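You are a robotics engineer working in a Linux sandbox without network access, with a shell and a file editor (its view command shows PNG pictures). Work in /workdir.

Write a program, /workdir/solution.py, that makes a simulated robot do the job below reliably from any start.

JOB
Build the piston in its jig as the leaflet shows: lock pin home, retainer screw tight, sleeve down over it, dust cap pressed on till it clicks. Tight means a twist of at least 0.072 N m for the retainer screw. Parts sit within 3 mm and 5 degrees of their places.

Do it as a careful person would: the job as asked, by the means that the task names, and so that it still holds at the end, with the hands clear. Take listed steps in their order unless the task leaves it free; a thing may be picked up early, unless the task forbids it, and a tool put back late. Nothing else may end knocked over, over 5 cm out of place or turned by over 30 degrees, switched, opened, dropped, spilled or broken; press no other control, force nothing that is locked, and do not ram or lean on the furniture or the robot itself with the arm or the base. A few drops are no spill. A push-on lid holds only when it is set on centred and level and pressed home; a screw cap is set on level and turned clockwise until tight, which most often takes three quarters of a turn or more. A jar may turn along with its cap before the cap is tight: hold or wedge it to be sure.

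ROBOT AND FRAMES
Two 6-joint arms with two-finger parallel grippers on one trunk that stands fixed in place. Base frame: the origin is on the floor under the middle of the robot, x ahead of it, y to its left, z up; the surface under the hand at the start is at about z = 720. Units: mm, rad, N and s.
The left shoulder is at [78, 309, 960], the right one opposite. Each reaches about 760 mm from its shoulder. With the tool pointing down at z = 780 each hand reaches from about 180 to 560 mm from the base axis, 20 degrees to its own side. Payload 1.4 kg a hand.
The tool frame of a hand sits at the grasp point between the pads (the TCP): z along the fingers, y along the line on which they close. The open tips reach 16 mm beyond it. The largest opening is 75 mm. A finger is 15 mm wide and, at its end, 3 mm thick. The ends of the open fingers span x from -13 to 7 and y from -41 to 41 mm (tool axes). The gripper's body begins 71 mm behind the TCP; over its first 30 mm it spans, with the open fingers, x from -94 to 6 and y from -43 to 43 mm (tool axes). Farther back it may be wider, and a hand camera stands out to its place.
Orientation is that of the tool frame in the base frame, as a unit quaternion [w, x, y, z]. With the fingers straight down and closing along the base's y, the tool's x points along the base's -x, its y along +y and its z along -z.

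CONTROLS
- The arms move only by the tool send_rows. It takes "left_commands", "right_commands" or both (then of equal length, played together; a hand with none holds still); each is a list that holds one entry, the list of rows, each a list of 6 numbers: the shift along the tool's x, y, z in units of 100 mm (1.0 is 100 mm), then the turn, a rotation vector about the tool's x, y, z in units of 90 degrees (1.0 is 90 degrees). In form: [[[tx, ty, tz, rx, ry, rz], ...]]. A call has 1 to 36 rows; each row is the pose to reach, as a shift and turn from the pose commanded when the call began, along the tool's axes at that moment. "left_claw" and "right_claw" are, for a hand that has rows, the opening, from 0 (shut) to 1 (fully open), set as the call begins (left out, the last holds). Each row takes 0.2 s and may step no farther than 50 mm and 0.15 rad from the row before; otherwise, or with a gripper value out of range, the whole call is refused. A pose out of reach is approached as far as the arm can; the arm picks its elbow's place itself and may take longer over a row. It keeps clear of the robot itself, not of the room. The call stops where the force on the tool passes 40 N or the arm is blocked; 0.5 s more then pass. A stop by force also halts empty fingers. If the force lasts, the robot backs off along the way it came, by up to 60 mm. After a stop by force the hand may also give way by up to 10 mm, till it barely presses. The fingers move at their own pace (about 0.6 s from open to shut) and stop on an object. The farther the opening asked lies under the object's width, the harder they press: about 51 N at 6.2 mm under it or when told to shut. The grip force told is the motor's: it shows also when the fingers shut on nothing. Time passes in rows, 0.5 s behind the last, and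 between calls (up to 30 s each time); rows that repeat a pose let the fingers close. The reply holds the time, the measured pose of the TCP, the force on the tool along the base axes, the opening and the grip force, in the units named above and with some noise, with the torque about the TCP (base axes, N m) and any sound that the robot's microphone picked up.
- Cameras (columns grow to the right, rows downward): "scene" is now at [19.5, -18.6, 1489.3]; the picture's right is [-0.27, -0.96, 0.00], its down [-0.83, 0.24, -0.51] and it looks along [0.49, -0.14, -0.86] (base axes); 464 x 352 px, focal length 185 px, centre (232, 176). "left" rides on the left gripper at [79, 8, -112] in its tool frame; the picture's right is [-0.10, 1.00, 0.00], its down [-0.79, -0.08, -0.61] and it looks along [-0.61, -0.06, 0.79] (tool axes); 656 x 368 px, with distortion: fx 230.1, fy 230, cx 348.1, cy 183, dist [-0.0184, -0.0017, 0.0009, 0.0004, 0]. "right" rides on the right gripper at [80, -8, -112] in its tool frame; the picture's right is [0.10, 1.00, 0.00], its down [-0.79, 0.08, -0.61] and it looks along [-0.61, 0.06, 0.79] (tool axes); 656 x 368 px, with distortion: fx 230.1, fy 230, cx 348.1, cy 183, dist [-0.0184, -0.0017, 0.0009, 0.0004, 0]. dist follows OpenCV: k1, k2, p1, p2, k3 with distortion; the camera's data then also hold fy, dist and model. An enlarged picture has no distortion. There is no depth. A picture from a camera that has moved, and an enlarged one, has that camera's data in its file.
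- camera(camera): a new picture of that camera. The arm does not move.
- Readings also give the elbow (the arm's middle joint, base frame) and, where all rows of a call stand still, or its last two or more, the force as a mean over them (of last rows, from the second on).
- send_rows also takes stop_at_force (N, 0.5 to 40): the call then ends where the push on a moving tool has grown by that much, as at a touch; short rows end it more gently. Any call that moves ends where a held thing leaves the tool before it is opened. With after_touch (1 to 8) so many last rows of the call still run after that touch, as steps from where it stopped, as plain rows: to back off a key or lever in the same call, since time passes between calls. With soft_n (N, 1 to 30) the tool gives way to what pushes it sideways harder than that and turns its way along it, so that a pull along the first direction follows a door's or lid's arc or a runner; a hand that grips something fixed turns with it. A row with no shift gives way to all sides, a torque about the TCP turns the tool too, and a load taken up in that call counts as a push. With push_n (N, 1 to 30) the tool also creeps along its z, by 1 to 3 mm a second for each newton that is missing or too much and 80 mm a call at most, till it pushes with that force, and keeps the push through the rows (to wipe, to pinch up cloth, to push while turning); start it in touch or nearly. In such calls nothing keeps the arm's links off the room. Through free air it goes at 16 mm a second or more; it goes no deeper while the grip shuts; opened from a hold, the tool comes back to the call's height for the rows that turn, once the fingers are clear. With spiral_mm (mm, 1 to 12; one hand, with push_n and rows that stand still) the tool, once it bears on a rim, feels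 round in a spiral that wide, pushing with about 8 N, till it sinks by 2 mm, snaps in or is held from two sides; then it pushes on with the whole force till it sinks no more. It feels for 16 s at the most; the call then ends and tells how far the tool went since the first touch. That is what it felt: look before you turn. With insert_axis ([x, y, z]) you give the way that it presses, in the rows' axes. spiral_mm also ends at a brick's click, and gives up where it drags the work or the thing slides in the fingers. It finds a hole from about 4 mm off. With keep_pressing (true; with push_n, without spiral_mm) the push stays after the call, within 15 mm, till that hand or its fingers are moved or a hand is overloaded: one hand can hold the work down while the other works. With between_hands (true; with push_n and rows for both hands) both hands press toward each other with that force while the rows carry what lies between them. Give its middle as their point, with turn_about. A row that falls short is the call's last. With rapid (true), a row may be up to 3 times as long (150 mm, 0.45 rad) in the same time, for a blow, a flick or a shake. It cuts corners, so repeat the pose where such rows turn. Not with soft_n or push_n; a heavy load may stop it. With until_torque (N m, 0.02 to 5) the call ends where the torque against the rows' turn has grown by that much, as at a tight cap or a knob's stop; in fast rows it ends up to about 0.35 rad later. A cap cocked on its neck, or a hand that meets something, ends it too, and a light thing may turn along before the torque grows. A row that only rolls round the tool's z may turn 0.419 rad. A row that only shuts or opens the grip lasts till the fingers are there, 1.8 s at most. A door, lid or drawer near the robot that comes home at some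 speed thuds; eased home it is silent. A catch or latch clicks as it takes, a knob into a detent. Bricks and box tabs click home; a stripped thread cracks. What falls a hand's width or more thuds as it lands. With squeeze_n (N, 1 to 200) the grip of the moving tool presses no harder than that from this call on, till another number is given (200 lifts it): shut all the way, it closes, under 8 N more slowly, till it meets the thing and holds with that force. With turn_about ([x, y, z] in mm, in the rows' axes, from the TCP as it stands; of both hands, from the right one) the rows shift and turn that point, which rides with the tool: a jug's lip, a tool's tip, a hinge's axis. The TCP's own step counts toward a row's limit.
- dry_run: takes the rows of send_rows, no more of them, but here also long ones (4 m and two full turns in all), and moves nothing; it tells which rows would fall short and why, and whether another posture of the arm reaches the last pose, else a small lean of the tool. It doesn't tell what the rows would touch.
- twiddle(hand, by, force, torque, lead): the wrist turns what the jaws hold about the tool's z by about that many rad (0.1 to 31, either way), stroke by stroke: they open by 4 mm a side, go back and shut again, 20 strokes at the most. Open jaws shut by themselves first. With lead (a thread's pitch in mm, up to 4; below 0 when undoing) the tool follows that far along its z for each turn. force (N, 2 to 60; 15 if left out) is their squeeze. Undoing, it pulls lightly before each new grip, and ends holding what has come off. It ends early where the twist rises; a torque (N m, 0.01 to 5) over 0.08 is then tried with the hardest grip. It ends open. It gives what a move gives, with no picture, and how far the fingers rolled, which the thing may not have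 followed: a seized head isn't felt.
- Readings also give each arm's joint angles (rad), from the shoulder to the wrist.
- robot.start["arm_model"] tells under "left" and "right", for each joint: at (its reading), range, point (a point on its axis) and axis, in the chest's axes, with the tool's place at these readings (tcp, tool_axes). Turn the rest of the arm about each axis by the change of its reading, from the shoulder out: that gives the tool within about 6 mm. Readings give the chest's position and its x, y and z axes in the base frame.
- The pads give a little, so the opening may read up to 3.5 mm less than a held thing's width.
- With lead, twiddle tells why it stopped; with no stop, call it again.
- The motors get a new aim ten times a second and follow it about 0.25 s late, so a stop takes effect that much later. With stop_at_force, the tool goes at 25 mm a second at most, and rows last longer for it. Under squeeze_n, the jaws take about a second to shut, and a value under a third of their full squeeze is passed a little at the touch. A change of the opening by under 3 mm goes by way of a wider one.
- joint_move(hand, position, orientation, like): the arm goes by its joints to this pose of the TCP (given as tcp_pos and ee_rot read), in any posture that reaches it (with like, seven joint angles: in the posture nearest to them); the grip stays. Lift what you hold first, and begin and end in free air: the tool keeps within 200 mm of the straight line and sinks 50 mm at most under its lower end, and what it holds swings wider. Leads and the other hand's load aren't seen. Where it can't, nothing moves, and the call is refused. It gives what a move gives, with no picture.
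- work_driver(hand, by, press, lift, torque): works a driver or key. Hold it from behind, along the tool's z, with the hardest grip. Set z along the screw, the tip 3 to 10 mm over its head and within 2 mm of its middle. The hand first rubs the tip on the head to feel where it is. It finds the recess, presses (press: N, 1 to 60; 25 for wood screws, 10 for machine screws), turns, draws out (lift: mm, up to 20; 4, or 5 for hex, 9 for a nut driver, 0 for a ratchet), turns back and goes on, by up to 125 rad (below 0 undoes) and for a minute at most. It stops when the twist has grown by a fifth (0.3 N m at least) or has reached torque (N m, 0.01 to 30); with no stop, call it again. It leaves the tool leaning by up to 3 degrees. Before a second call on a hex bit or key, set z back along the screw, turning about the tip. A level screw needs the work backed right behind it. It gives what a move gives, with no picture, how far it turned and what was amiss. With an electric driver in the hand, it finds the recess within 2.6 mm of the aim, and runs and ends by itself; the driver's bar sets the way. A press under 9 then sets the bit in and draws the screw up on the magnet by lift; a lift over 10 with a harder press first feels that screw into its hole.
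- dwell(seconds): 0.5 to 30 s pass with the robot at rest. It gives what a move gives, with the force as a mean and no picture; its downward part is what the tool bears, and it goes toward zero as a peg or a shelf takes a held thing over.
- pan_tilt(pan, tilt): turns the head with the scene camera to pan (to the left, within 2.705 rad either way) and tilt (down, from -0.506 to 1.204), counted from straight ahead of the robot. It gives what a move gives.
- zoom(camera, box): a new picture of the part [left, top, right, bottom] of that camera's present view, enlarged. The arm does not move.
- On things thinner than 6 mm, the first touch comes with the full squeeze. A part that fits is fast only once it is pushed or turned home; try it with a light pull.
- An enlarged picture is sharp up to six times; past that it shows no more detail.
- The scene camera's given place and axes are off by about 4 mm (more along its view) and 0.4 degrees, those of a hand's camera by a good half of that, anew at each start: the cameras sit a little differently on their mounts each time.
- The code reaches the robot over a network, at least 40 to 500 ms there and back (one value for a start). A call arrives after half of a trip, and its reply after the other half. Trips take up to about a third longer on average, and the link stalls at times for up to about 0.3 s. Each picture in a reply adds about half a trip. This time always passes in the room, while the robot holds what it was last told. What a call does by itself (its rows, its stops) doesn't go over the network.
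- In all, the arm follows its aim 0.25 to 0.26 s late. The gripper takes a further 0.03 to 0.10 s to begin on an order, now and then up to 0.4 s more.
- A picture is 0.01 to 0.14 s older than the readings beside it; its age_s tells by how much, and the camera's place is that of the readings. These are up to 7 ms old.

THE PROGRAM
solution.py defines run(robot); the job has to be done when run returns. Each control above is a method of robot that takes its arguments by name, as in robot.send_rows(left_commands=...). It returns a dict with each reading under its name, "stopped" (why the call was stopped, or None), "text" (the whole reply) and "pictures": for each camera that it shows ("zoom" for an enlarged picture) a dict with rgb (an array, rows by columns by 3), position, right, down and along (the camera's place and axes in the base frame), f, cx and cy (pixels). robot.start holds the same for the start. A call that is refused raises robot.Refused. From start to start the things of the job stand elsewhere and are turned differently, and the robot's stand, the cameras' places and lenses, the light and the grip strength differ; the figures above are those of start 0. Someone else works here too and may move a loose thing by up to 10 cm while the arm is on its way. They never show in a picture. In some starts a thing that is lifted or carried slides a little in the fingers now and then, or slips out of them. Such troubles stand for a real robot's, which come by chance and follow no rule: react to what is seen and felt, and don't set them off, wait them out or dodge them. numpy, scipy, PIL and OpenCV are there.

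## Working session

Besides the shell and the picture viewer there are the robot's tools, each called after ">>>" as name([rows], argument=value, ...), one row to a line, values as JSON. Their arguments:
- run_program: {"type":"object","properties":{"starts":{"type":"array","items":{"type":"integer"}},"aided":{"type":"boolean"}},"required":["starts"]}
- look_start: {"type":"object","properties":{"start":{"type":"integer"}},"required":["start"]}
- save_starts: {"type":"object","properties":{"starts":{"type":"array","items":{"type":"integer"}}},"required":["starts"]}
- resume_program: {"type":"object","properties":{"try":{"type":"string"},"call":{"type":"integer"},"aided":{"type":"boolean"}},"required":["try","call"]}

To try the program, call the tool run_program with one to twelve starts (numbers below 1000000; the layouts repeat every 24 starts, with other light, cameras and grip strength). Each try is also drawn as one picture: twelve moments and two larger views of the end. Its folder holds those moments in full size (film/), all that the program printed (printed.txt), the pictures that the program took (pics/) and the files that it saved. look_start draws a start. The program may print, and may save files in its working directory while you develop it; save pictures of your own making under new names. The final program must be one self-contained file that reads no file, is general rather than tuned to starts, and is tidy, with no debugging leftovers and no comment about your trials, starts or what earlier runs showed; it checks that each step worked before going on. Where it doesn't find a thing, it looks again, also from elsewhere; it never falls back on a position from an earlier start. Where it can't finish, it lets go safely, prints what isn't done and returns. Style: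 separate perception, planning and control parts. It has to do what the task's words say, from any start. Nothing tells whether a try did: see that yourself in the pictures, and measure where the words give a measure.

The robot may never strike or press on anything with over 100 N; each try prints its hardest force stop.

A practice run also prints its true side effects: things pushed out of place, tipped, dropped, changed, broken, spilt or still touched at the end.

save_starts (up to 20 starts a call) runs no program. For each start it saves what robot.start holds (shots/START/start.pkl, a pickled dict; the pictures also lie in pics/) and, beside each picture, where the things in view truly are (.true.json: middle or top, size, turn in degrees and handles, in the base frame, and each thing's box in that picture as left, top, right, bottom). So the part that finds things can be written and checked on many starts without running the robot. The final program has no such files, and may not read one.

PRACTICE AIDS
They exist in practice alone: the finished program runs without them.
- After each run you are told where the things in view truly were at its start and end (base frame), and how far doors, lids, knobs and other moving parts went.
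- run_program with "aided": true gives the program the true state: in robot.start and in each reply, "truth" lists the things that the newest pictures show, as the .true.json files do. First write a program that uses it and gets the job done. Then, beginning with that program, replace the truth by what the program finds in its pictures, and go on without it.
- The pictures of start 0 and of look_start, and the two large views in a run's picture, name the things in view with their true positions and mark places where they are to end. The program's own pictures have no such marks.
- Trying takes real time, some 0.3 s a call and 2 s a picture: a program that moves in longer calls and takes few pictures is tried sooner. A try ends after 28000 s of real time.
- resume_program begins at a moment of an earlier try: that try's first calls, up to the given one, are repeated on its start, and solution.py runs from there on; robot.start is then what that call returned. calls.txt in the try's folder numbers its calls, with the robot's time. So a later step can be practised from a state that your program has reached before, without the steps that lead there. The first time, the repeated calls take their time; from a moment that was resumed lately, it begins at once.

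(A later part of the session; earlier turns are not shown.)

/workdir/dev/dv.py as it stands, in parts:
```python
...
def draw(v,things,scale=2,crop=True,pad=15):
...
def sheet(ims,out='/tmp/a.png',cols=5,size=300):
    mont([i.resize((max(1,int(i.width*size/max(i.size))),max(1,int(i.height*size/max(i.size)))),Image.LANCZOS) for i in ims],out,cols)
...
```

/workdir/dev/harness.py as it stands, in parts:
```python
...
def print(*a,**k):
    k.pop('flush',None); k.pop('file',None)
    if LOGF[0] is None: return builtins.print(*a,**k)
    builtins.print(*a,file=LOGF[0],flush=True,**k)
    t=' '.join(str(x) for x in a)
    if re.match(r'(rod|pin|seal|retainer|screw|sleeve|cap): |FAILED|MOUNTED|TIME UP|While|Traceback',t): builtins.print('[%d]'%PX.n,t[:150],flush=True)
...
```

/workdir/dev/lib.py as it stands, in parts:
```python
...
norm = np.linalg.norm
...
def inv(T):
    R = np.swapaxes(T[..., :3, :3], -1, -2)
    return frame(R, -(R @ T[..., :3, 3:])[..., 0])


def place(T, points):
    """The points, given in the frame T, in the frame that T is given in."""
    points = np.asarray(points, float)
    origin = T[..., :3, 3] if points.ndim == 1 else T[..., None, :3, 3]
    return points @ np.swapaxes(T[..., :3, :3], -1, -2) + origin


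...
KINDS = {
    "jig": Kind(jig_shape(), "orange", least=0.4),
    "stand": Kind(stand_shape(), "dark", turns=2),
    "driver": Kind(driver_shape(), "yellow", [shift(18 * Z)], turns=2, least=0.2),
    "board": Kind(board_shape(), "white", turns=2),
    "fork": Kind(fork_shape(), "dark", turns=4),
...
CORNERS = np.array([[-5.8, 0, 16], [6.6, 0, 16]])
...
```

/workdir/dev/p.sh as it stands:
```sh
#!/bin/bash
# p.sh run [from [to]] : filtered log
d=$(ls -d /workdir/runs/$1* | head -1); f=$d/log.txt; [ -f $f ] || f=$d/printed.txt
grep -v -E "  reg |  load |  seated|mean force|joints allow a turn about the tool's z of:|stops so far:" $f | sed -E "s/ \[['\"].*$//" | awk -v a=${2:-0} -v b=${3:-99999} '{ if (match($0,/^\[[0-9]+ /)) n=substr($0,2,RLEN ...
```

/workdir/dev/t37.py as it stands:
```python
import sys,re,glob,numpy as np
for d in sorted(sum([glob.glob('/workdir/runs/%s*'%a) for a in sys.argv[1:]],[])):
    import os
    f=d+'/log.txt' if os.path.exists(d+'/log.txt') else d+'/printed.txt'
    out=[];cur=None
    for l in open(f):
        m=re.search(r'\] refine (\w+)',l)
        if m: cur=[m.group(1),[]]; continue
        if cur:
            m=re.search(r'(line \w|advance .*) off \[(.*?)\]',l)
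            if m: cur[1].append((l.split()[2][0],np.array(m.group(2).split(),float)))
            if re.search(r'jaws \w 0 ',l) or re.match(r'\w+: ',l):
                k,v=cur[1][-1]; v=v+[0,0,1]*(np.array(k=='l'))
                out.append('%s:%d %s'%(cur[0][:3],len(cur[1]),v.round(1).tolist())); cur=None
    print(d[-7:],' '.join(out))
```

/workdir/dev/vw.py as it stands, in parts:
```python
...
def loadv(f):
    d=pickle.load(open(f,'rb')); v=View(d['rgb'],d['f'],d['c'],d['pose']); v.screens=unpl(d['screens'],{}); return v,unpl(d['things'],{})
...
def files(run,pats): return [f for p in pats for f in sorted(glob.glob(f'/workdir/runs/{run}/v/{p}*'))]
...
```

>>> run_program(starts=[48,49,52,55,57,58], aided=true)

```text
start 48: the program ran to its end; ended at 2602 s after 1316 calls; force stops 0; side effects: pis retainer is still touched; picture: runs/031_start48/film.png
truly, at the start (base frame, mm): piston rod middle [392.0, -110.0, 741.0], turned 134.0 degrees; lock pin middle [450.0, 129.0, 729.0], turned -172.0 degrees; cup seal middle [421.0, -346.0, 745.0], turned -57.0 degrees; cup retainer middle [465.0, -413.0, 745.0], turned -57.0 degrees; flanged sleeve middle [620.0, 140.0, 746.0], turned -94.0 degrees; retainer screw middle [528.0, -54.0, 728.0], turned 20.0 degrees; dust cap middle [557.0, 221.0, 730.0], turned 96.0 degrees; white seal board middle [435.0, -367.0, 733.0], turned -57.0 degrees; electric cross screwdriver middle [599.0, -400.0, 879.0], turned -90.0 degrees
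truly, at the end (base frame, mm): piston rod middle [520.0, -149.0, 773.0], turned 88.0 degrees; lock pin middle [503.0, -149.0, 753.0], turned -90.0 degrees; cup seal middle [520.0, -150.0, 810.0], turned -23.0 degrees; cup retainer middle [520.0, -149.0, 813.0], turned -67.0 degrees; flanged sleeve middle [620.0, 140.0, 746.0], turned -94.0 degrees; retainer screw middle [520.0, -149.0, 814.0], turned -149.0 degrees; dust cap middle [557.0, 221.0, 730.0], turned 96.0 degrees; piston fork middle [580.0, 50.0, 758.0], turned -90.0 degrees; white seal board middle [435.0, -366.0, 733.0], turned -57.0 degrees; electric cross screwdriver middle [599.0, -400.0, 879.0], turned -90.0 degrees; electric cross screwdriver shaft middle [600.0, -400.0, 775.0], turned to -0.0 degrees (shut 0.0, open 360.0); leaflet middle [845.0, 31.0, 853.0], turned -77.0 degrees
truly, parts that move: electric cross screwdriver shaft turns from 0 (shut) to 360 (open) degrees: -0 at the start, -0 to -0 on the way, -0 at the end; way bar (green end pushed in: it drives in; red: o slides from -5 (shut) to 5 (open) mm: 5 at the start, 5 to 5 on the way, 5 at the end
[585] retainer: the retainer does not go in
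[775] screw: the fingers do not get round the screw
[926] screw: the screw has turned too far in the fingers
[1113] screw: the fingers do not get round the screw
[1316] TIME UP
[1316] MOUNTED ['jig', 'rod', 'pin', 'seal', 'retainer'] t 2602

start 49: the program ran to its end; ended at 1891 s after 728 calls; force stops 0; side effects: none; picture: runs/031_start49/film.png
truly, at the start (base frame, mm): piston rod middle [452.0, -198.0, 736.0], turned 14.0 degrees; lock pin middle [430.0, -258.0, 729.0], turned 67.0 degrees; cup seal middle [465.0, -397.0, 745.0], turned -69.0 degrees; cup retainer middle [493.0, -472.0, 745.0], turned -69.0 degrees; flanged sleeve middle [462.0, 113.0, 746.0], turned -157.0 degrees; dust cap middle [430.0, -25.0, 730.0], turned 72.0 degrees; white seal board middle [474.0, -420.0, 733.0], turned -69.0 degrees; electric cross screwdriver middle [649.0, -450.0, 879.0], turned -90.0 degrees; way bar (green end pushed in: it drives in; red: o middle [644.0, -450.0, 828.0], slid to 5.0 (shut -5.0, open 5.0)
truly, at the end (base frame, mm): piston rod middle [570.0, -200.0, 773.0], turned 88.0 degrees; lock pin middle [555.0, -200.0, 753.0], turned -89.0 degrees; flanged sleeve middle [570.0, -200.0, 804.0], turned 177.0 degrees; dust cap middle [570.0, -200.0, 835.0], turned 68.0 degrees; white seal board middle [474.0, -420.0, 733.0], turned -69.0 degrees; electric cross screwdriver middle [649.0, -450.0, 879.0], turned -90.0 degrees; way bar (green end pushed in: it drives in; red: o middle [644.0, -450.0, 828.0], slid to 5.0 (shut -5.0, open 5.0)
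truly, parts that move: way bar (green end pushed in: it drives in; red: o slides from -5 (shut) to 5 (open) mm: 5 at the start, 5 to 5 on the way, 5 at the end; electric cross screwdriver shaft turns from 0 (shut) to 360 (open) degrees: -0 at the start, -0 to -0 on the way, -0 at the end
[537] screw: the screw does not come tight
[728] MOUNTED ['jig', 'rod', 'pin', 'seal', 'retainer', 'screw', 'sleeve', 'cap'] t 1891

start 52: the program ran to its end; ended at 2124 s after 817 calls; force stops 0; side effects: none; picture: runs/031_start52/film.png
truly, at the start (base frame, mm): piston rod middle [714.0, 178.0, 741.0], turned -143.0 degrees; lock pin middle [397.0, -10.0, 729.0], turned -172.0 degrees; cup seal middle [416.0, -287.0, 745.0], turned -97.0 degrees; cup retainer middle [407.0, -366.0, 745.0], turned -97.0 degrees; flanged sleeve middle [473.0, 316.0, 746.0], turned -46.0 degrees; retainer screw middle [522.0, -408.0, 728.0], turned 131.0 degrees; dust cap middle [468.0, 115.0, 730.0], turned 26.0 degrees; white seal board middle [413.0, -312.0, 733.0], turned -97.0 degrees; electric cross screwdriver middle [599.0, -350.0, 879.0], turned -90.0 degrees; way bar (green end pushed in: it drives in; red: o middle [594.0, -350.0, 828.0], slid to 5.0 (shut -5.0, open 5.0); piston fork middle [580.0, 100.0, 758.0], turned -90.0 degrees; electric cross screwdriver shaft middle [600.0, -350.0, 775.0], turned to -0.0 degrees (shut 0.0, open 360.0)
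truly, at the end (base frame, mm): piston rod middle [520.0, -100.0, 773.0], turned -91.0 degrees; lock pin middle [505.0, -100.0, 753.0], turned -90.0 degrees; cup seal middle [520.0, -100.0, 810.0], turned -90.0 degrees; cup retainer middle [520.0, -99.0, 813.0], turned -66.0 degrees; flanged sleeve middle [519.0, -100.0, 804.0], turned -98.0 degrees; dust cap middle [519.0, -100.0, 836.0], turned 16.0 degrees; white seal board middle [413.0, -312.0, 733.0], turned -97.0 degrees; electric cross screwdriver middle [599.0, -350.0, 879.0], turned -90.0 degrees; way bar (green end pushed in: it drives in; red: o middle [594.0, -350.0, 828.0], slid to 5.0 (shut -5.0, open 5.0); electric cross screwdriver shaft middle [600.0, -350.0, 775.0], turned to -0.0 degrees (shut 0.0, open 360.0)
truly, parts that move: way bar (green end pushed in: it drives in; red: o slides from -5 (shut) to 5 (open) mm: 5 at the start, 5 to 5 on the way, 5 at the end; electric cross screwdriver shaft turns from 0 (shut) to 360 (open) degrees: -0 at the start, -0 to -0 on the way, -0 at the end
[645] screw: the screw does not come tight
[817] MOUNTED ['jig', 'rod', 'pin', 'seal', 'retainer', 'screw', 'sleeve', 'cap'] t 2124

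start 55: the program ran to its end; ended at 1692 s after 721 calls; force stops 0; side effects: none; picture: runs/031_start55/film.png
truly, at the start (base frame, mm): piston rod middle [502.0, 196.0, 741.0], turned -1.0 degrees; lock pin middle [640.0, -88.0, 729.0], turned -47.0 degrees; cup seal middle [429.0, -375.0, 745.0], turned -117.0 degrees; cup retainer middle [392.0, -446.0, 745.0], turned -117.0 degrees; flanged sleeve middle [395.0, -154.0, 746.0], turned -60.0 degrees; retainer screw middle [459.0, -54.0, 728.0], turned 104.0 degrees; dust cap middle [295.0, 48.0, 730.0], turned -81.0 degrees; white seal board middle [417.0, -398.0, 733.0], turned -117.0 degrees; electric cross screwdriver middle [599.0, -400.0, 879.0], turned -90.0 degrees; way bar (green end pushed in: it drives in; red: o middle [594.0, -400.0, 828.0], slid to 5.0 (shut -5.0, open 5.0); electric cross screwdriver shaft middle [600.0, -400.0, 775.0], turned to -0.0 degrees (shut 0.0, open 360.0); piston fork middle [580.0, 50.0, 758.0], turned -90.0 degrees
truly, at the end (base frame, mm): lock pin middle [505.0, -150.0, 753.0], turned -90.0 degrees; cup seal middle [520.0, -150.0, 810.0], turned -145.0 degrees; cup retainer middle [520.0, -149.0, 813.0], turned -145.0 degrees; flanged sleeve middle [520.0, -150.0, 804.0], turned -26.0 degrees; dust cap middle [520.0, -150.0, 835.0], turned -158.0 degrees; white seal board middle [417.0, -398.0, 733.0], turned -117.0 degrees; electric cross screwdriver middle [599.0, -400.0, 879.0], turned -90.0 degrees; way bar (green end pushed in: it drives in; red: o middle [594.0, -400.0, 828.0], slid to 5.0 (shut -5.0, open 5.0); electric cross screwdriver shaft middle [600.0, -400.0, 775.0], turned to -0.0 degrees (shut 0.0, open 360.0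)
truly, parts that move: way bar (green end pushed in: it drives in; red: o slides from -5 (shut) to 5 (open) mm: 5 at the start, 5 to 5 on the way, 5 at the end; electric cross screwdriver shaft turns from 0 (shut) to 360 (open) degrees: -0 at the start, -0 to -0 on the way, -0 at the end
[150] pin: the right arm cannot reach there
[185] pin: the right arm was stopped: stopped in row 4 (right hand): the arm was blocked; the commanded pose is now the measured one
[721] MOUNTED ['jig', 'rod', 'pin', 'seal', 'retainer', 'screw', 'sleeve', 'cap'] t 1692

start 57: the program ran to its end; ended at 1971 s after 900 calls; force stops 0; side effects: none; picture: runs/031_start57/film.png
truly, at the start (base frame, mm): piston rod middle [288.0, -153.0, 741.0], turned -171.0 degrees; lock pin middle [618.0, -252.0, 729.0], turned 0.0 degrees; cup seal middle [397.0, -331.0, 745.0], turned -123.0 degrees; cup retainer middle [353.0, -398.0, 745.0], turned -123.0 degrees; flanged sleeve middle [476.0, 73.0, 746.0], turned -77.0 degrees; retainer screw middle [406.0, -43.0, 728.0], turned 14.0 degrees; dust cap middle [622.0, 143.0, 730.0], turned 71.0 degrees; white seal board middle [383.0, -352.0, 733.0], turned -123.0 degrees; electric cross screwdriver middle [599.0, -400.0, 879.0], turned -90.0 degrees; way bar (green end pushed in: it drives in; red: o middle [594.0, -400.0, 828.0], slid to 5.0 (shut -5.0, open 5.0); electric cross screwdriver shaft middle [600.0, -400.0, 775.0], turned to -0.0 degrees (shut 0.0, open 360.0)
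truly, at the end (base frame, mm): piston rod middle [520.0, -150.0, 773.0], turned 89.0 degrees; lock pin middle [505.0, -150.0, 753.0], turned 90.0 degrees; cup seal middle [520.0, -149.0, 810.0], turned -67.0 degrees; flanged sleeve middle [519.0, -150.0, 804.0], turned -159.0 degrees; retainer screw middle [520.0, -150.0, 813.0], turned -82.0 degrees; dust cap middle [519.0, -150.0, 835.0], turned 41.0 degrees; white seal board middle [383.0, -352.0, 733.0], turned -123.0 degrees; electric cross screwdriver middle [599.0, -400.0, 879.0], turned -90.0 degrees; way bar (green end pushed in: it drives in; red: o middle [594.0, -400.0, 828.0], slid to 5.0 (shut -5.0, open 5.0); electric cross screwdriver shaft middle [600.0, -400.0, 775.0], turned to -0.0 degrees (shut 0.0, open 360.0)
truly, parts that move: way bar (green end pushed in: it drives in; red: o slides from -5 (shut) to 5 (open) mm: 5 at the start, 5 to 5 on the way, 5 at the end; electric cross screwdriver shaft turns from 0 (shut) to 360 (open) degrees: -0 at the start, -0 to -0 on the way, -0 at the end
[135] pin: the fingers did not shut on the pin as they should
[176] pin: the pin slipped out of the fingers
[213] pin: the pin slipped out of the fingers
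[242] pin: the pin has turned too far in the fingers
[900] MOUNTED ['jig', 'rod', 'pin', 'seal', 'retainer', 'screw', 'sleeve', 'cap'] t 1971

start 58: the program ran to its end; ended at 1878 s after 854 calls; force stops 0; side effects: none; picture: runs/031_start58/film.png
truly, at the start (base frame, mm): piston rod middle [246.0, 124.0, 741.0], turned -7.0 degrees; lock pin middle [568.0, -62.0, 729.0], turned -8.0 degrees; cup seal middle [399.0, -215.0, 745.0], turned -108.0 degrees; cup retainer middle [373.0, -291.0, 745.0], turned -108.0 degrees; flanged sleeve middle [363.0, 294.0, 746.0], turned -127.0 degrees; retainer screw middle [511.0, -74.0, 728.0], turned 126.0 degrees; dust cap middle [646.0, 360.0, 730.0], turned 134.0 degrees; white seal board middle [391.0, -239.0, 733.0], turned -108.0 degrees; electric cross screwdriver middle [549.0, -250.0, 879.0], turned -90.0 degrees; way bar (green end pushed in: it drives in; red: o middle [544.0, -250.0, 828.0], slid to 5.0 (shut -5.0, open 5.0); electric cross screwdriver shaft middle [550.0, -250.0, 775.0], turned to -0.0 degrees (shut 0.0, open 360.0); piston fork middle [530.0, 200.0, 758.0], turned -90.0 degrees
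truly, at the end (base frame, mm): piston rod middle [470.0, -1.0, 773.0], turned -91.0 degrees; lock pin middle [455.0, 0.0, 753.0], turned -91.0 degrees; cup seal middle [470.0, 0.0, 810.0], turned -79.0 degrees; cup retainer middle [470.0, 0.0, 813.0], turned -79.0 degrees; flanged sleeve middle [469.0, -1.0, 804.0], turned -166.0 degrees; dust cap middle [469.0, -1.0, 835.0], turned 84.0 degrees; white seal board middle [391.0, -239.0, 733.0], turned -108.0 degrees; electric cross screwdriver middle [549.0, -250.0, 879.0], turned -90.0 degrees; way bar (green end pushed in: it drives in; red: o middle [544.0, -250.0, 828.0], slid to 5.0 (shut -5.0, open 5.0); electric cross screwdriver shaft middle [550.0, -250.0, 775.0], turned to -0.0 degrees (shut 0.0, open 360.0); piston fork middle [530.0, 200.0, 758.0], turned -90.0 degrees
truly, parts that move: way bar (green end pushed in: it drives in; red: o slides from -5 (shut) to 5 (open) mm: 5 at the start, 5 to 5 on the way, 5 at the end; electric cross screwdriver shaft turns from 0 (shut) to 360 (open) degrees: -0 at the start, -0 to -0 on the way, -0 at the end
[854] MOUNTED ['jig', 'rod', 'pin', 'seal', 'retainer', 'screw', 'sleeve', 'cap'] t 1878
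```

```bash
cd /workdir; grep -n "checkpoint" runs/031_start48/log.txt; W=140 X="lean|line |jaws|line_up" dev/p.sh 031_start48 260 700 | head -90
```

```text
2:== checkpoint woken call 48 t 141 cpu 24
63:== checkpoint rod call 124 t 316 cpu 59
125:== checkpoint pin call 193 t 464 cpu 85
197:== checkpoint seal call 278 t 604 cpu 112
518:== checkpoint retainer call 658 t 1160 cpu 193
[260 590s] advance (3.0,) off [0.7  1.07 2.92] rot [-0.31  0.35  0.3 ]
[265 591s] measure seal tip [-0.55 -1.12  4.1 ] axis [-0.43 -0.4 ] spin -149.6
[266 595s] feed None left -0.8
[271 596s] measure seal tip [ 0.23 -0.97  0.22] axis [-0.2 -0.3] spin -150.0
[278 604s] inspect seal score 0.63 edges 0.69 worst 0.64 col 0.87 [  -0.28   -0.85    0.22   -0.09    0.64 -149.9 ] misfit [0.22 0.89 0.48]
== checkpoint seal call 278 t 604 cpu 112
== real 717
[278 604s] choose retainer right hold 0 seat cost 2.6 spare 18 skew 0 tilt 19 slope 0 | tilt 19 slope 0
[282 622s] examine retainer right  0.67 at [ 465.57 -415.1   744.86] [-0.  0.  1.] moved [ 1.24 -1.96  0.  ] turn [-0.14 -0.06  0.  ] dz 0.2
[285 626s] refine retainer score 0.65 seen 1.00 moved [0.16 1.32 0.  ] turn [-0.   -0.23  0.  ] dz 0.2
[287 630s] advance (-0.3,) off [-1.47  0.39  0.31] rot [0.21 0.47 0.14]
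[296 650s] advance (-0.3,) off [0.75 0.22 1.19] rot [-0.09 -0.19  0.59]
[297 652s] advance (-0.3,) off [ 0.1   1.18 -0.93] rot [-0.05  0.09  0.7 ]
[304 668s] advance (-0.3,) off [-1.24  0.5  -1.48] rot [-0.18  0.75  1.47]
[307 673s] advance (-0.3,) off [ 0.03  0.52 -1.97] rot [0.19 0.29 0.06]
[315 690s] advance (-0.3,) off [-0.89  0.5  -1.55] rot [-0.04  0.1   0.56]
[324 712s] measure retainer tip [-2.15  3.92 18.06] axis [1.15 0.31] spin 0.5
[338 738s] measure retainer tip [ 1.01 -0.4   7.17] axis [-1.5   0.59] spin -0.2
[339 742s] advance (1.0,) off [2.64 0.61 1.07] rot [ 0.42 -1.7  -0.27]
[340 744s] advance (3.0,) off [4.91 0.84 0.98] rot [ 0.46 -1.89 -0.3 ]
[345 745s] measure retainer tip [ 4.63 -1.25  5.15] axis [-1.84  0.44] spin -0.2
[351 750s] measure retainer tip [ 1.01 -0.69 12.38] axis [-0.4   0.22] spin 0.1
[365 776s] measure retainer tip [2.81 2.32 9.67] axis [-1.62 -0.11] spin 1.0
[379 802s] measure retainer tip [ 0.74 -0.46  9.24] axis [-0.6   0.74] spin -0.0
[380 806s] advance (1.0,) off [0.91 0.81 2.06] rot [-0.4  -0.77  0.03]
[381 808s] advance (3.0,) off [0.87 0.77 0.61] rot [-0.47 -0.64  0.02]
[386 810s] measure retainer tip [ 0.79 -0.15  4.88] axis [-0.16  0.8 ] spin -0.0
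[386 810s] feed None left 0.9
[391 813s] measure retainer tip [ 1.02 -0.12  5.16] axis [-0.3   0.72] spin -0.0
[392 816s] feed None left 0.9
[397 817s] measure retainer tip [2.52 1.36 6.09] axis [-0.3 -0.1] spin 0.2
[403 824s] measure retainer tip [ 2.61 -0.3  18.08] axis [-0.34  0.43] spin -0.0
[416 847s] measure retainer tip [2.43 1.63 9.57] axis [-0.5  -0.07] spin -0.3
[428 868s] measure retainer tip [ 1.29 -0.75  9.03] axis [-0.43  0.89] spin 0.1
[429 872s] advance (1.0,) off [ 0.82 -0.21  0.61] rot [-0.65 -0.48 -0.04]
[430 874s] advance (3.0,) off [ 0.68 -0.21  0.6 ] rot [-0.66 -0.49  0.  ]
[435 875s] measure retainer tip [ 0.43 -0.37  5.11] axis [-0.04  0.8 ] spin 0.0
[435 875s] feed None left 1.0
[440 878s] measure retainer tip [ 0.79 -0.27  5.62] axis [0.01 0.7 ] spin 0.1
[442 885s] feed None left 0.6
[447 886s] measure retainer tip [3.33 0.36 5.24] axis [-1.18  0.17] spin 0.1
[453 891s] measure retainer tip [-0.79  1.37 11.15] axis [0.3  0.54] spin 0.1
[460 900s] measure retainer tip [ 2.88 -0.03  9.41] axis [-0.19  0.76] spin 1.0
[467 911s] measure retainer tip [1.83 2.64 9.35] axis [-0.01  0.21] spin 0.5
[472 915s] measure retainer tip [ 0.97 -0.48  9.16] axis [0.17 0.08] spin 0.2
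[473 918s] advance (1.0,) off [ 0.8  -0.38  0.63] rot [-0.21  0.46  0.17]
[474 920s] advance (3.0,) off [ 0.96 -0.56  0.38] rot [-0.23  0.48  0.15]
[479 921s] measure retainer tip [ 0.88 -0.16  4.84] axis [0.46 0.06] spin 0.2
[479 921s] feed None left 0.8
[484 924s] measure retainer tip [ 1.14 -0.13  5.09] axis [0.4  0.03] spin 0.3
[484 924s] feed None left 1.0
[489 927s] measure retainer tip [ 1.41 -0.01  5.3 ] axis [ 0.36 -0.04] spin 0.3
[495 931s] measure retainer tip [-0.73  1.08 13.79] axis [0.29 0.51] spin -0.2
[501 938s] measure retainer tip [1.22 0.08 9.2 ] axis [0.51 0.16] spin 0.6
[502 942s] advance (1.0,) off [0.81 0.38 0.84] rot [-0.52  0.73  0.54]
[503 944s] advance (3.0,) off [1.01 0.67 0.71] rot [-0.51  0.72  0.55]
[508 945s] measure retainer tip [0.83 0.27 4.71] axis [0.86 0.24] spin 0.6
[508 945s] feed None left 0.8
[513 948s] measure retainer tip [0.94 0.3  4.97] axis [0.86 0.15] spin 0.6
[513 948s] feed None left 0.9
[518 951s] measure retainer tip [1.03 0.45 4.99] axis [0.85 0.04] spin 0.6
[524 956s] measure retainer tip [ 3.83  0.55 14.21] axis [-0.45  0.67] spin -0.2
[534 972s] measure retainer tip [1.07 0.55 7.97] axis [0.05 0.18] spin 0.3
[539 976s] measure retainer tip [ 1.95 -0.13 10.85] axis [-0.19  0.63] spin 0.9
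[540 979s] advance (1.0,) off [-0.05  0.59  0.75] rot [-0.63  0.23  0.87]
[541 981s] advance (3.0,) off [0.07 0.31 0.63] rot [-0.63  0.2   0.85]
[546 982s] measure retainer tip [0.5  0.32 4.72] axis [0.55 0.41] spin 0.9
[546 982s] feed None left 0.7
[551 985s] measure retainer tip [0.62 0.4  4.99] axis [0.4  0.35] spin 0.9
[551 985s] feed None left 0.9
[556 988s] measure retainer tip [0.74 0.47 4.89] axis [0.41 0.5 ] spin 0.9
[562 992s] measure retainer tip [-2.5   2.15 12.26] axis [0.63 0.21] spin -0.1
[576 1017s] measure retainer tip [1.46 0.04 8.  ] axis [-0.68 -0.2 ] spin 0.0
[577 1020s] advance (1.0,) off [0.85 0.44 0.85] rot [ 0.42 -0.13  0.02]
[578 1022s] advance (3.0,) off [1.12 0.19 0.7 ] rot [ 0.39 -0.12 -0.01]
[583 1023s] measure retainer tip [1.37 0.23 5.11] axis [-0.45 -0.42] spin 0.2
retainer: the retainer does not go in
[599 1054s] likely retainer [[472.0, -418.0, 736.0], [422.0, -351.0, 735.0]]
[602 1065s] examine retainer right {'fallen': True} 0.58 at [ 467.74 -415.79  744.95] [-0.  0.  1.] moved [-3.88  1.83  9.45] turn [-0.09  0
[602 1065s] choose retainer right hold 0 seat cost 3.0 spare 18 skew 0 tilt 25 slope 0 | tilt 25 slope 0
[604 1072s] examine retainer right  0.67 at [ 467.17 -415.35  744.95] [-0.  0.  1.] moved [-0.58  0.45  0.  ] turn [-0.08 -0.   -0.01] dz 1.
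[607 1077s] refine retainer score 0.65 seen 1.00 moved [0.37 0.81 0.  ] turn [ 0.02 -0.27  0.  ] dz -0.9
[609 1081s] advance (-0.3,) off [ 0.58 -1.17 -0.66] rot [ 0.06 -0.06  0.06]
[613 1089s] advance (-0.3,) off [-0.59 -0.42 -0.58] rot [ 0.35  0.7  -0.07]
[622 1111s] measure retainer tip [-0.26 -1.84 18.58] axis [ 0.57 -0.82] spin -49.2
[632 1126s] measure retainer tip [3.33 1.1  9.25] axis [-0.84 -0.91] spin -49.1
[642 1143s] measure retainer tip [ 2.4  -0.85  9.05] axis [-1.19 -0.26] spin -50.3
[643 1146s] advance (1.0,) off [1.78 0.54 1.41] rot [ 0.74 -0.43 -0.34]
[644 1148s] advance (3.0,) off [1.61 0.45 1.18] rot [ 0.73 -0.44 -0.33]
[646 1152s] feed None left 0.2
```

```bash
cd /workdir/dev; cat > t42.py <<'EOF'
from vw import *
import os,re
name=sys.argv[1]
for run in sorted(sum([glob.glob('/workdir/runs/%s*'%a) for a in sys.argv[2:]],[])):
  fs=files(run.split('/')[-1],['*_me_'+name,'*_grip_'+name]); out=[]
  cs=sorted({int(os.path.basename(f).split('_')[1][1:]) for f in fs})
  for c in cs[:6]:
    f=[f for f in fs if '_c%d_'%c in f][0]; v,th=loadv(f); sc=v.screens
    hands=[T for s,T in sc if not any(s is k.shape for k in KINDS.values())][-2:]
    P=th[-1][1]; H=min(hands,key=lambda H:norm(H[:3,3]-P[:3,3])); C=place(inv(P)@H,CORNERS); C=C[C[:,2].argmin()]
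    out.append('%s%.1f'%('g' if 'grip' in f else '',C[2]))
  print(run[-2:],*out)
EOF
python3 t42.py retainer 030 031 > /tmp/o1.txt; python3 t37.py 030 031 | sed -E 's/(start..).*(sea:[^]]*\]) (ret:[^]]*\]).*/\3/' | paste /tmp/o1.txt - ; echo; python3 t42.py screw 030 031 > /tmp/o1.txt;  python3 t37.py 030 031 | grep -o -E "scr:.*\] (sle|$)|scr:.*" | sed -E 's/ sle.*//' | paste /tmp/o1.txt -
```

```text
25 g3.4 2.8 2.6 2.6 2.4	ret:1 [0.4, -0.8, 0.3]
26 g4.1 3.5 3.5 3.6	ret:5 [-0.7, 0.6, 0.7]
27 g5.0 4.7 4.7 4.6 4.5 4.5	ret:1 [-0.4, -0.3, 0.8]
29 g4.9 3.6 3.9 3.7 3.4	ret:5 [0.2, 0.6, 0.7]
30 g4.2 2.9 3.0 2.9	ret:1 [-0.1, 0.5, 0.5]
31 g4.6 4.2 4.2 4.1 4.1 4.2	ret:1 [-0.3, -0.8, 0.9]
32 g4.3 3.8 3.6 3.4 3.4	ret:8 [-0.5, 0.0, 0.6]
35 g3.3 2.7 3.3 3.0	ret:2 [-0.1, -1.2, 0.2]
48 g1.8 0.9 0.9 0.8 0.8 0.9	ret:14 [-0.9, 0.5, -1.6]
49 g3.2 3.7 3.7 3.8 3.4	ret:2 [0.7, 0.0, 0.2]
52 g4.1 3.4 3.3 3.3 3.4	ret:7 [-0.5, -0.7, 0.4]
55 g4.6 4.3 4.6 4.4	ret:5 [-0.2, -0.9, 1.0]
57 g3.4 3.6 3.7 3.7 3.6 3.6	ret:5 [-0.1, -0.0, -0.1]
58 g4.3 3.4 3.5 3.5 3.6 3.3	ret:1 [0.0, -1.0, 0.4]

25	scr:11 [0.2, -2.0, 2.1]
26 g-2.8 -3.6 -3.6 -3.5 -3.9 -5.5	scr:3 [-1.1, -0.4, 0.4]
27 g-2.7 -2.6 -3.1 -3.2	scr:2 [-0.3, -1.0, 0.5]
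29 g-2.3 -3.4 -2.9 -2.7 -2.3 -4.3	scr:2 [-1.0, 0.6, 0.4]
30 g-3.3 -3.8 -3.6 -1.1 0.7 0.2	scr:4 [-0.5, -0.5, -0.3]
31 g-3.7 -3.8 -3.7 -3.5 -3.6 -3.5	scr:4 [0.2, -0.4, 0.3] scr:11 [-2.1, -0.4, 1.3]
32 g-3.0 -3.4 -3.4 -3.2 -3.1 -2.4	scr:2 [0.4, 0.3, 0.0]
35 g-4.8 -4.9 -5.1 -5.8 -5.4 -4.7	scr:8 [-0.9, 1.7, -0.5]
48 g-4.7 -4.0 -3.2 -0.5 2.4 4.5	scr:7 [0.5, 0.2, -0.5] scr:23 [3.9, 1.1, 5.8] scr:13 [0.5, -0.7, 1.4] scr:9 [0.2, -0.5, -0.0] scr:2 [0.3, 0.3, 1.0] scr:24 [0.5, -0.2, 2.4] scr:1 [0.5, 0.7, 0.2]
49 g-5.0 -5.1 -5.2 -5.1 -4.3	scr:2 [0.0, -0.5, 0.3]
52 g-4.8 -4.5 -4.5 -4.5 -4.1	scr:6 [-0.2, -1.0, 0.8]
55 g-3.5 -2.8 -2.7 -2.6 -2.6	scr:2 [1.4, -0.7, 0.7]
57 g-2.9 -3.5 -3.9 -4.0 -4.1	scr:2 [0.8, -0.9, 0.9]
58 g-2.6 -2.7 -2.6 -2.9	scr:1 [-0.4, 0.5, 0.9]
```

```bash
cd /workdir; W=125 X="lean|jaws" dev/p.sh 031_start48 659 800 | head -64
```

```text
[662 1176s] examine screw right  0.74 at [530.17 -52.94 727.45] [-0.  0.  1.] moved [1.69 1.23 0.  ] turn [-0.05 -0.1   0.02]
[663 1178s] line r off [ 0.69 -0.81  0.46] rot [ 0.24 -0.32 -0.19]
[664 1180s] line r off [3.16 0.24 3.28] rot [ 0.27 -0.63 -0.1 ]
[665 1180s] refine screw score 0.73 seen 1.00 moved [-0.94 -0.9   0.  ] turn [ 0.2  -0.11  0.  ] dz -0.1
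[666 1182s] line r off [-1.01 -0.93  0.5 ] rot [ 0.16 -0.15  0.04]
[667 1184s] advance (-0.3,) off [-0.42 -2.    0.22] rot [-0.   -0.2  -0.19]
[668 1185s] line r off [1.5  0.54 0.26] rot [ 0.04 -0.25 -0.05]
[670 1190s] line_up True lead 1 miss [ 0.02  0.59 -0.07 -0.08 -0.24  0.07]
[671 1192s] advance (-0.3,) off [-1.05 -2.06 -2.93] rot [-0.1   0.86 -0.24]
[672 1194s] line r off [ 0.01 -1.17 -0.56] rot [-0.49  0.07 -0.04]
[673 1195s] line r off [-0.08 -1.02 -0.38] rot [-0.14  0.36 -0.12]
[675 1200s] line_up True lead 1 miss [ 0.03 -0.35 -0.05 -0.28 -0.3  -0.14]
[676 1202s] advance (-0.3,) off [ 0.53  0.21 -0.54] rot [0.41 0.42 0.24]
[678 1207s] line r off [ 1.4   1.12 -0.28] rot [ 0.09 -0.18  0.03]
[685 1225s] measure screw tip [ 5.35  1.98 30.94] axis [-0.47 -1.41] spin 9.8
[688 1236s] line_up True lead 1 miss [-0.22  0.31  0.88 -0.46 -0.82  0.46]
[692 1236s] measure screw tip [ 1.07  2.23 12.44] axis [ 1.28 -1.19] spin 9.2
[693 1241s] line r off [ 1.83 -1.8   0.91] rot [-0.   -0.31 -0.14]
[698 1253s] line_up True lead 1 miss [-0.88  0.5   0.09 -0.38  0.06  0.63]
[702 1253s] measure screw tip [ 6.57  5.66 15.02] axis [-0.89 -0.83] spin 8.9
[703 1258s] line r off [1.12 1.59 2.  ] rot [ 0.32 -0.45 -0.02]
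[705 1263s] line_up True lead 1 miss [-0.78  0.14 -0.25 -0.    0.18 -0.01]
[709 1263s] measure screw tip [ 6.61  3.25 15.23] axis [-1.58 -1.65] spin 9.9
[710 1268s] line r off [-1.    0.32 -1.88] rot [-0.15  0.1   0.17]
[713 1276s] line_up True lead 1 miss [ 0.25 -0.53 -0.39 -0.28  0.09  0.49]
[714 1278s] advance (1.0,) off [-1.75 -0.37 -2.15] rot [ 0.35  0.6  -1.02]
[714 1278s] feed None left -0.7
[719 1279s] measure screw tip [0.13 1.49 2.37] axis [ 0.55 -0.27] spin 9.1
[722 1289s] line r off [0.43 0.64 0.32] rot [ 0.34 -0.03 -0.14]
[726 1289s] inspect screw score 0.59 edges 0.59 worst 0.55 col 0.99 [ -8.05  -1.12   4.65 -45.11  68.33  54.86] misfit [ 4.65
[726 1289s] choose screw right hold 1 seat cost 9.5 spare 18 skew 0 tilt 6 slope 0 | tilt 85 slope 0
[730 1309s] examine screw right  0.53 at [ 503.26 -155.81  820.58] [0.64 0.75 0.17] moved [-7.14 -4.64 -0.35] turn [-1.52  1.
[731 1312s] line r off [-3.22 -2.7   2.04] rot [-0.22  0.35  0.08]
[732 1314s] line r off [6.71 0.69 8.07] rot [ 0.63 -1.52 -0.48]
[733 1314s] refine screw score 0.38 seen 1.00 moved [-3.5  1.4  0. ] turn [-0.03  0.03 -0.06] dz 0.2
[734 1318s] line r off [3.44 0.49 3.54] rot [ 0.36 -1.01  0.04]
[735 1320s] advance (-0.3,) off [ 4.13 -0.27  5.4 ] rot [ 0.33 -1.02 -0.09]
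[736 1322s] advance (-0.3,) off [ 4.45 -0.67  5.7 ] rot [ 0.33 -1.05 -0.12]
[737 1324s] line r off [-1.12  0.53 -1.49] rot [-0.16  0.34  0.08]
[738 1325s] line r off [-2.09 -0.4  -5.28] rot [-0.32  0.89  0.03]
[742 1335s] line_up True lead 1 miss [-0.76  0.45  0.04 -0.08  0.18  0.3 ]
[743 1337s] advance (-0.3,) off [3.62 0.32 5.12] rot [ 0.43 -1.27 -0.3 ]
[744 1339s] advance (-0.3,) off [4.36 0.79 5.21] rot [ 0.43 -1.27 -0.15]
[745 1341s] line r off [ 0.37  0.36 -2.  ] rot [-0.01  0.11 -0.09]
[748 1348s] line_up True lead 1 miss [-0.54 -0.17  0.02 -0.09 -0.44  0.12]
[749 1350s] advance (-0.3,) off [2.7  0.87 4.91] rot [ 0.33  0.38 -0.1 ]
[750 1352s] advance (-0.3,) off [3.16 1.54 5.9 ] rot [ 0.42  0.12 -0.06]
[751 1354s] line r off [-0.42 -0.79  0.37] rot [ 0.08  0.33 -0.09]
[752 1356s] line_up True lead 1 miss [-0.05  0.26 -0.27  0.01 -0.5   0.42]
[753 1358s] advance (-0.3,) off [3.22 1.16 5.78] rot [ 0.26  0.03 -0.81]
[754 1360s] advance (-0.3,) off [3.33 1.49 5.65] rot [ 0.26  0.02 -0.73]
[755 1362s] line r off [ 2.12 -0.48  2.99] rot [ 0.07 -0.54 -0.17]
[758 1369s] line_up True lead 1 miss [ 0.59 -0.69  0.11 -0.05 -0.5   0.03]
[759 1371s] advance (-0.3,) off [2.13 1.38 5.56] rot [ 0.28  0.17 -0.03]
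[760 1373s] advance (-0.3,) off [2.35 1.39 5.55] rot [ 0.3   0.12 -0.04]
[761 1375s] line r off [-2.05 -0.34  0.76] rot [ 0.06  0.42 -0.02]
[762 1376s] line r off [3.29 1.66 1.82] rot [ 0.57 -0.79 -0.04]
[767 1388s] line_up True lead 1 miss [-0.55 -0.81  0.45 -0.26  0.22  0.33]
[768 1390s] advance (-0.3,) off [3.16 1.39 5.35] rot [ 0.78 -1.2  -0.7 ]
[769 1392s] advance (-0.3,) off [3.79 2.06 5.22] rot [ 0.76 -1.15 -0.63]
[770 1394s] line r off [ 1.34 -0.5  -4.05] rot [-0.01  0.05  0.03]
[773 1402s] line_up True lead 1 miss [ 0.14 -0.77  0.51  0.1  -0.46  0.08]
[774 1404s] advance (-0.3,) off [3.44 1.45 5.88] rot [ 0.18 -0.14 -0.24]
[775 1406s] advance (-0.3,) off [3.92 1.08 5.85] rot [ 0.29 -0.14 -0.33]
```

```bash
cd /workdir/dev; grep -E "^\[(679|685|692|702|709|719) .*(load|seated|reg)" ../runs/031_start48/log.txt | cut -c1-140; cat > t43.py <<'EOF'
from vw import *
import os
run=sys.argv[1]; name=sys.argv[2]; ims=[]
for c in sys.argv[3:]:
    fs=files(run,['*_c%s_me_%s'%(c,name)]); fs=fs[1::2] if len(fs)>1 else fs
    for f in fs:
        v,th=loadv(f); ims.append(draw(v,th[-1:],3,True,pad=60))
sheet(ims,cols=6 if len(ims)>8 else 4,size=215 if len(ims)>8 else 320)
EOF
python3 t43.py 031_start48 screw 685 692 702 709
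```

```text
[679 1207s]   load screw 1 edges [0.51] change [ 2.47 -1.48  0.04] [ 1.12  0.65 -0.09] w 8.3
[685 1225s]   seated retainer edges [0.7 0.8] at [ 0.54 -0.26 89.55] axis [ 0.12 -0.03 57.3 ]
[685 1225s]   load screw 2 edges [0.56 0.44] change [ 1.43 -0.11  0.02] [ 2.    0.77 -0.76] w 8.3
[692 1236s]   seated retainer edges [0.78 0.65] at [ 0.53 -0.04 89.6 ] axis [-0.04 -0.02 57.3 ]
[692 1236s]   load screw 2 edges [0.58 0.47] change [ 0.42 -0.3  -0.01] [ 1.62  0.55 -0.71] w 8.2
[702 1253s]   seated retainer edges [0.81 0.58] at [ 0.56 -0.05 89.49] axis [-0.03  0.09 57.3 ]
[702 1253s]   load screw 2 edges [0.49 0.42] change [-0.41 -0.25  0.03] [ 5.94  1.53 -2.54] w 8.2
[709 1263s]   seated retainer edges [0.79 0.72] at [ 0.42  0.38 89.68] axis [-0.06  0.09 57.3 ]
[709 1263s]   load screw 2 edges [0.5  0.38] change [ 0.99 -1.06  0.01] [ 4.82  1.46 -2.45] w 8.2
[719 1279s]   seated retainer edges [0.79 0.58] at [ 0.53  0.23 89.58] axis [-0.08 -0.06 57.3 ]
[719 1279s]   load screw 2 edges [0.55 0.39] change [ 0.16 -0.31  0.  ] [ 3.58  0.9  -2.05] w 8.1
```

View /tmp/a.png

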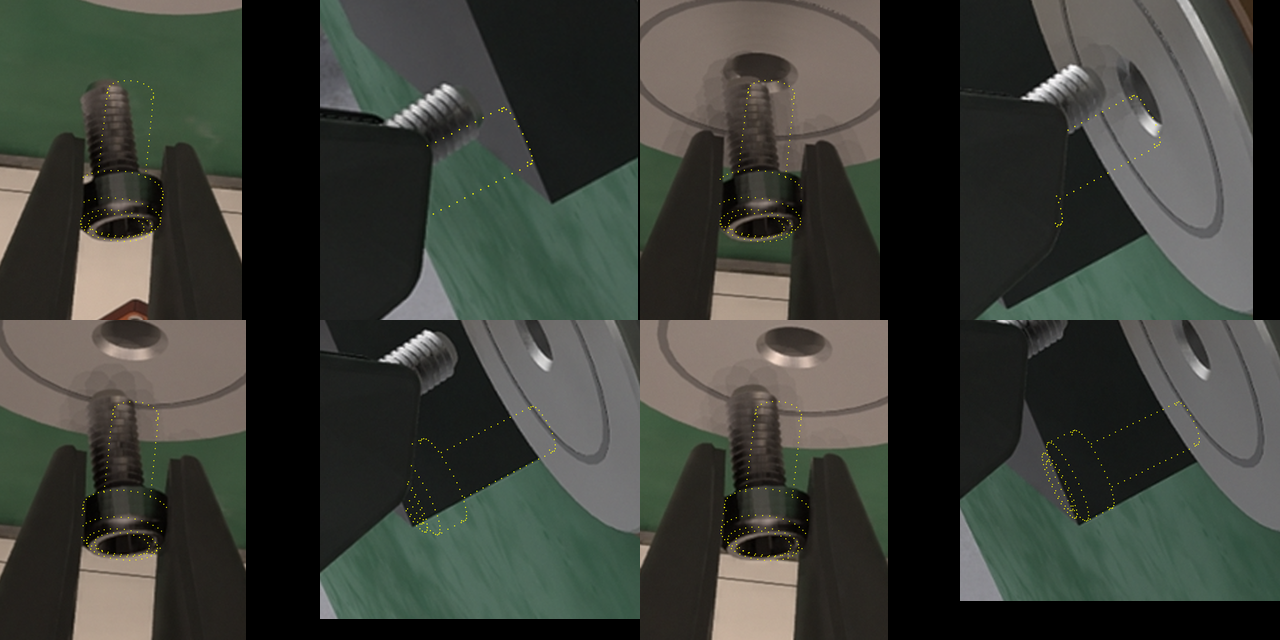

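```bash
cd /workdir/dev; for d in ../runs/030* ../runs/031*; do f=$d/log.txt; [ -f $f ] || f=$d/printed.txt; echo ${d: -2} $(grep -E "load screw" $f | head -7 | sed -E 's/^\[([0-9]+) .*edges (\[[^]]*\]).* w (.*)/\1:\3/'); done; cat > t44.py <<'EOF'
from vw import *
import os
ims=[]
for run in sorted(glob.glob('/workdir/runs/031*')):
    for f in files(run.split('/')[-1],['*_grip_screw']):
        v,th=loadv(f); ims.append(draw(v,th[-1:],3,True,pad=40)); print(run[-2:],os.path.basename(f)[:9],end='; ')
sheet(ims,cols=6,size=215)
EOF
python3 t44.py
```

```text
25
26 292:7.9 298:7.9 304:7.9 315:7.9 321:7.9 329:7.9 334:7.9
27 301:7.6 307:7.6 321:7.5 328:7.5
29 300:8.1 306:8.1 313:8.1 318:8.1 327:8.1 334:8.1 342:8.1
30 325:7.8 331:7.8 337:7.8 343:7.8 351:7.8 356:7.8 362:7.8
31 503:7.8 509:7.8 516:7.8 522:7.8 529:7.8 536:7.8 541:7.8
32 366:7.7 372:7.7 380:7.7 385:7.7 390:7.7 396:7.7
35 326:7.9 332:7.9 341:7.8 346:7.8 355:7.8 362:7.9 370:7.9
48 679:8.3 685:8.3 692:8.2 702:8.2 709:8.2 719:8.1 803:7.9
49 316:7.9 322:7.9 329:7.9 335:7.9 343:7.9
52 329:7.8 335:7.8 347:7.8 352:7.8 359:7.8
55 381:7.8 387:7.8 398:7.8 403:7.8 410:7.8
57 542:7.9 549:7.9 557:7.9 562:7.9 569:7.9
58 495:7.9 501:7.9 507:7.9 514:7.9
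48 265_c679_; 48 298_c803_; 48 379_c928_; 48 386_c962_; 48 425_c1038; 48 447_c1137; 49 108_c316_; 52 107_c329_; 55 116_c381_; 57 179_c542_; 58 199_c495_; 
```

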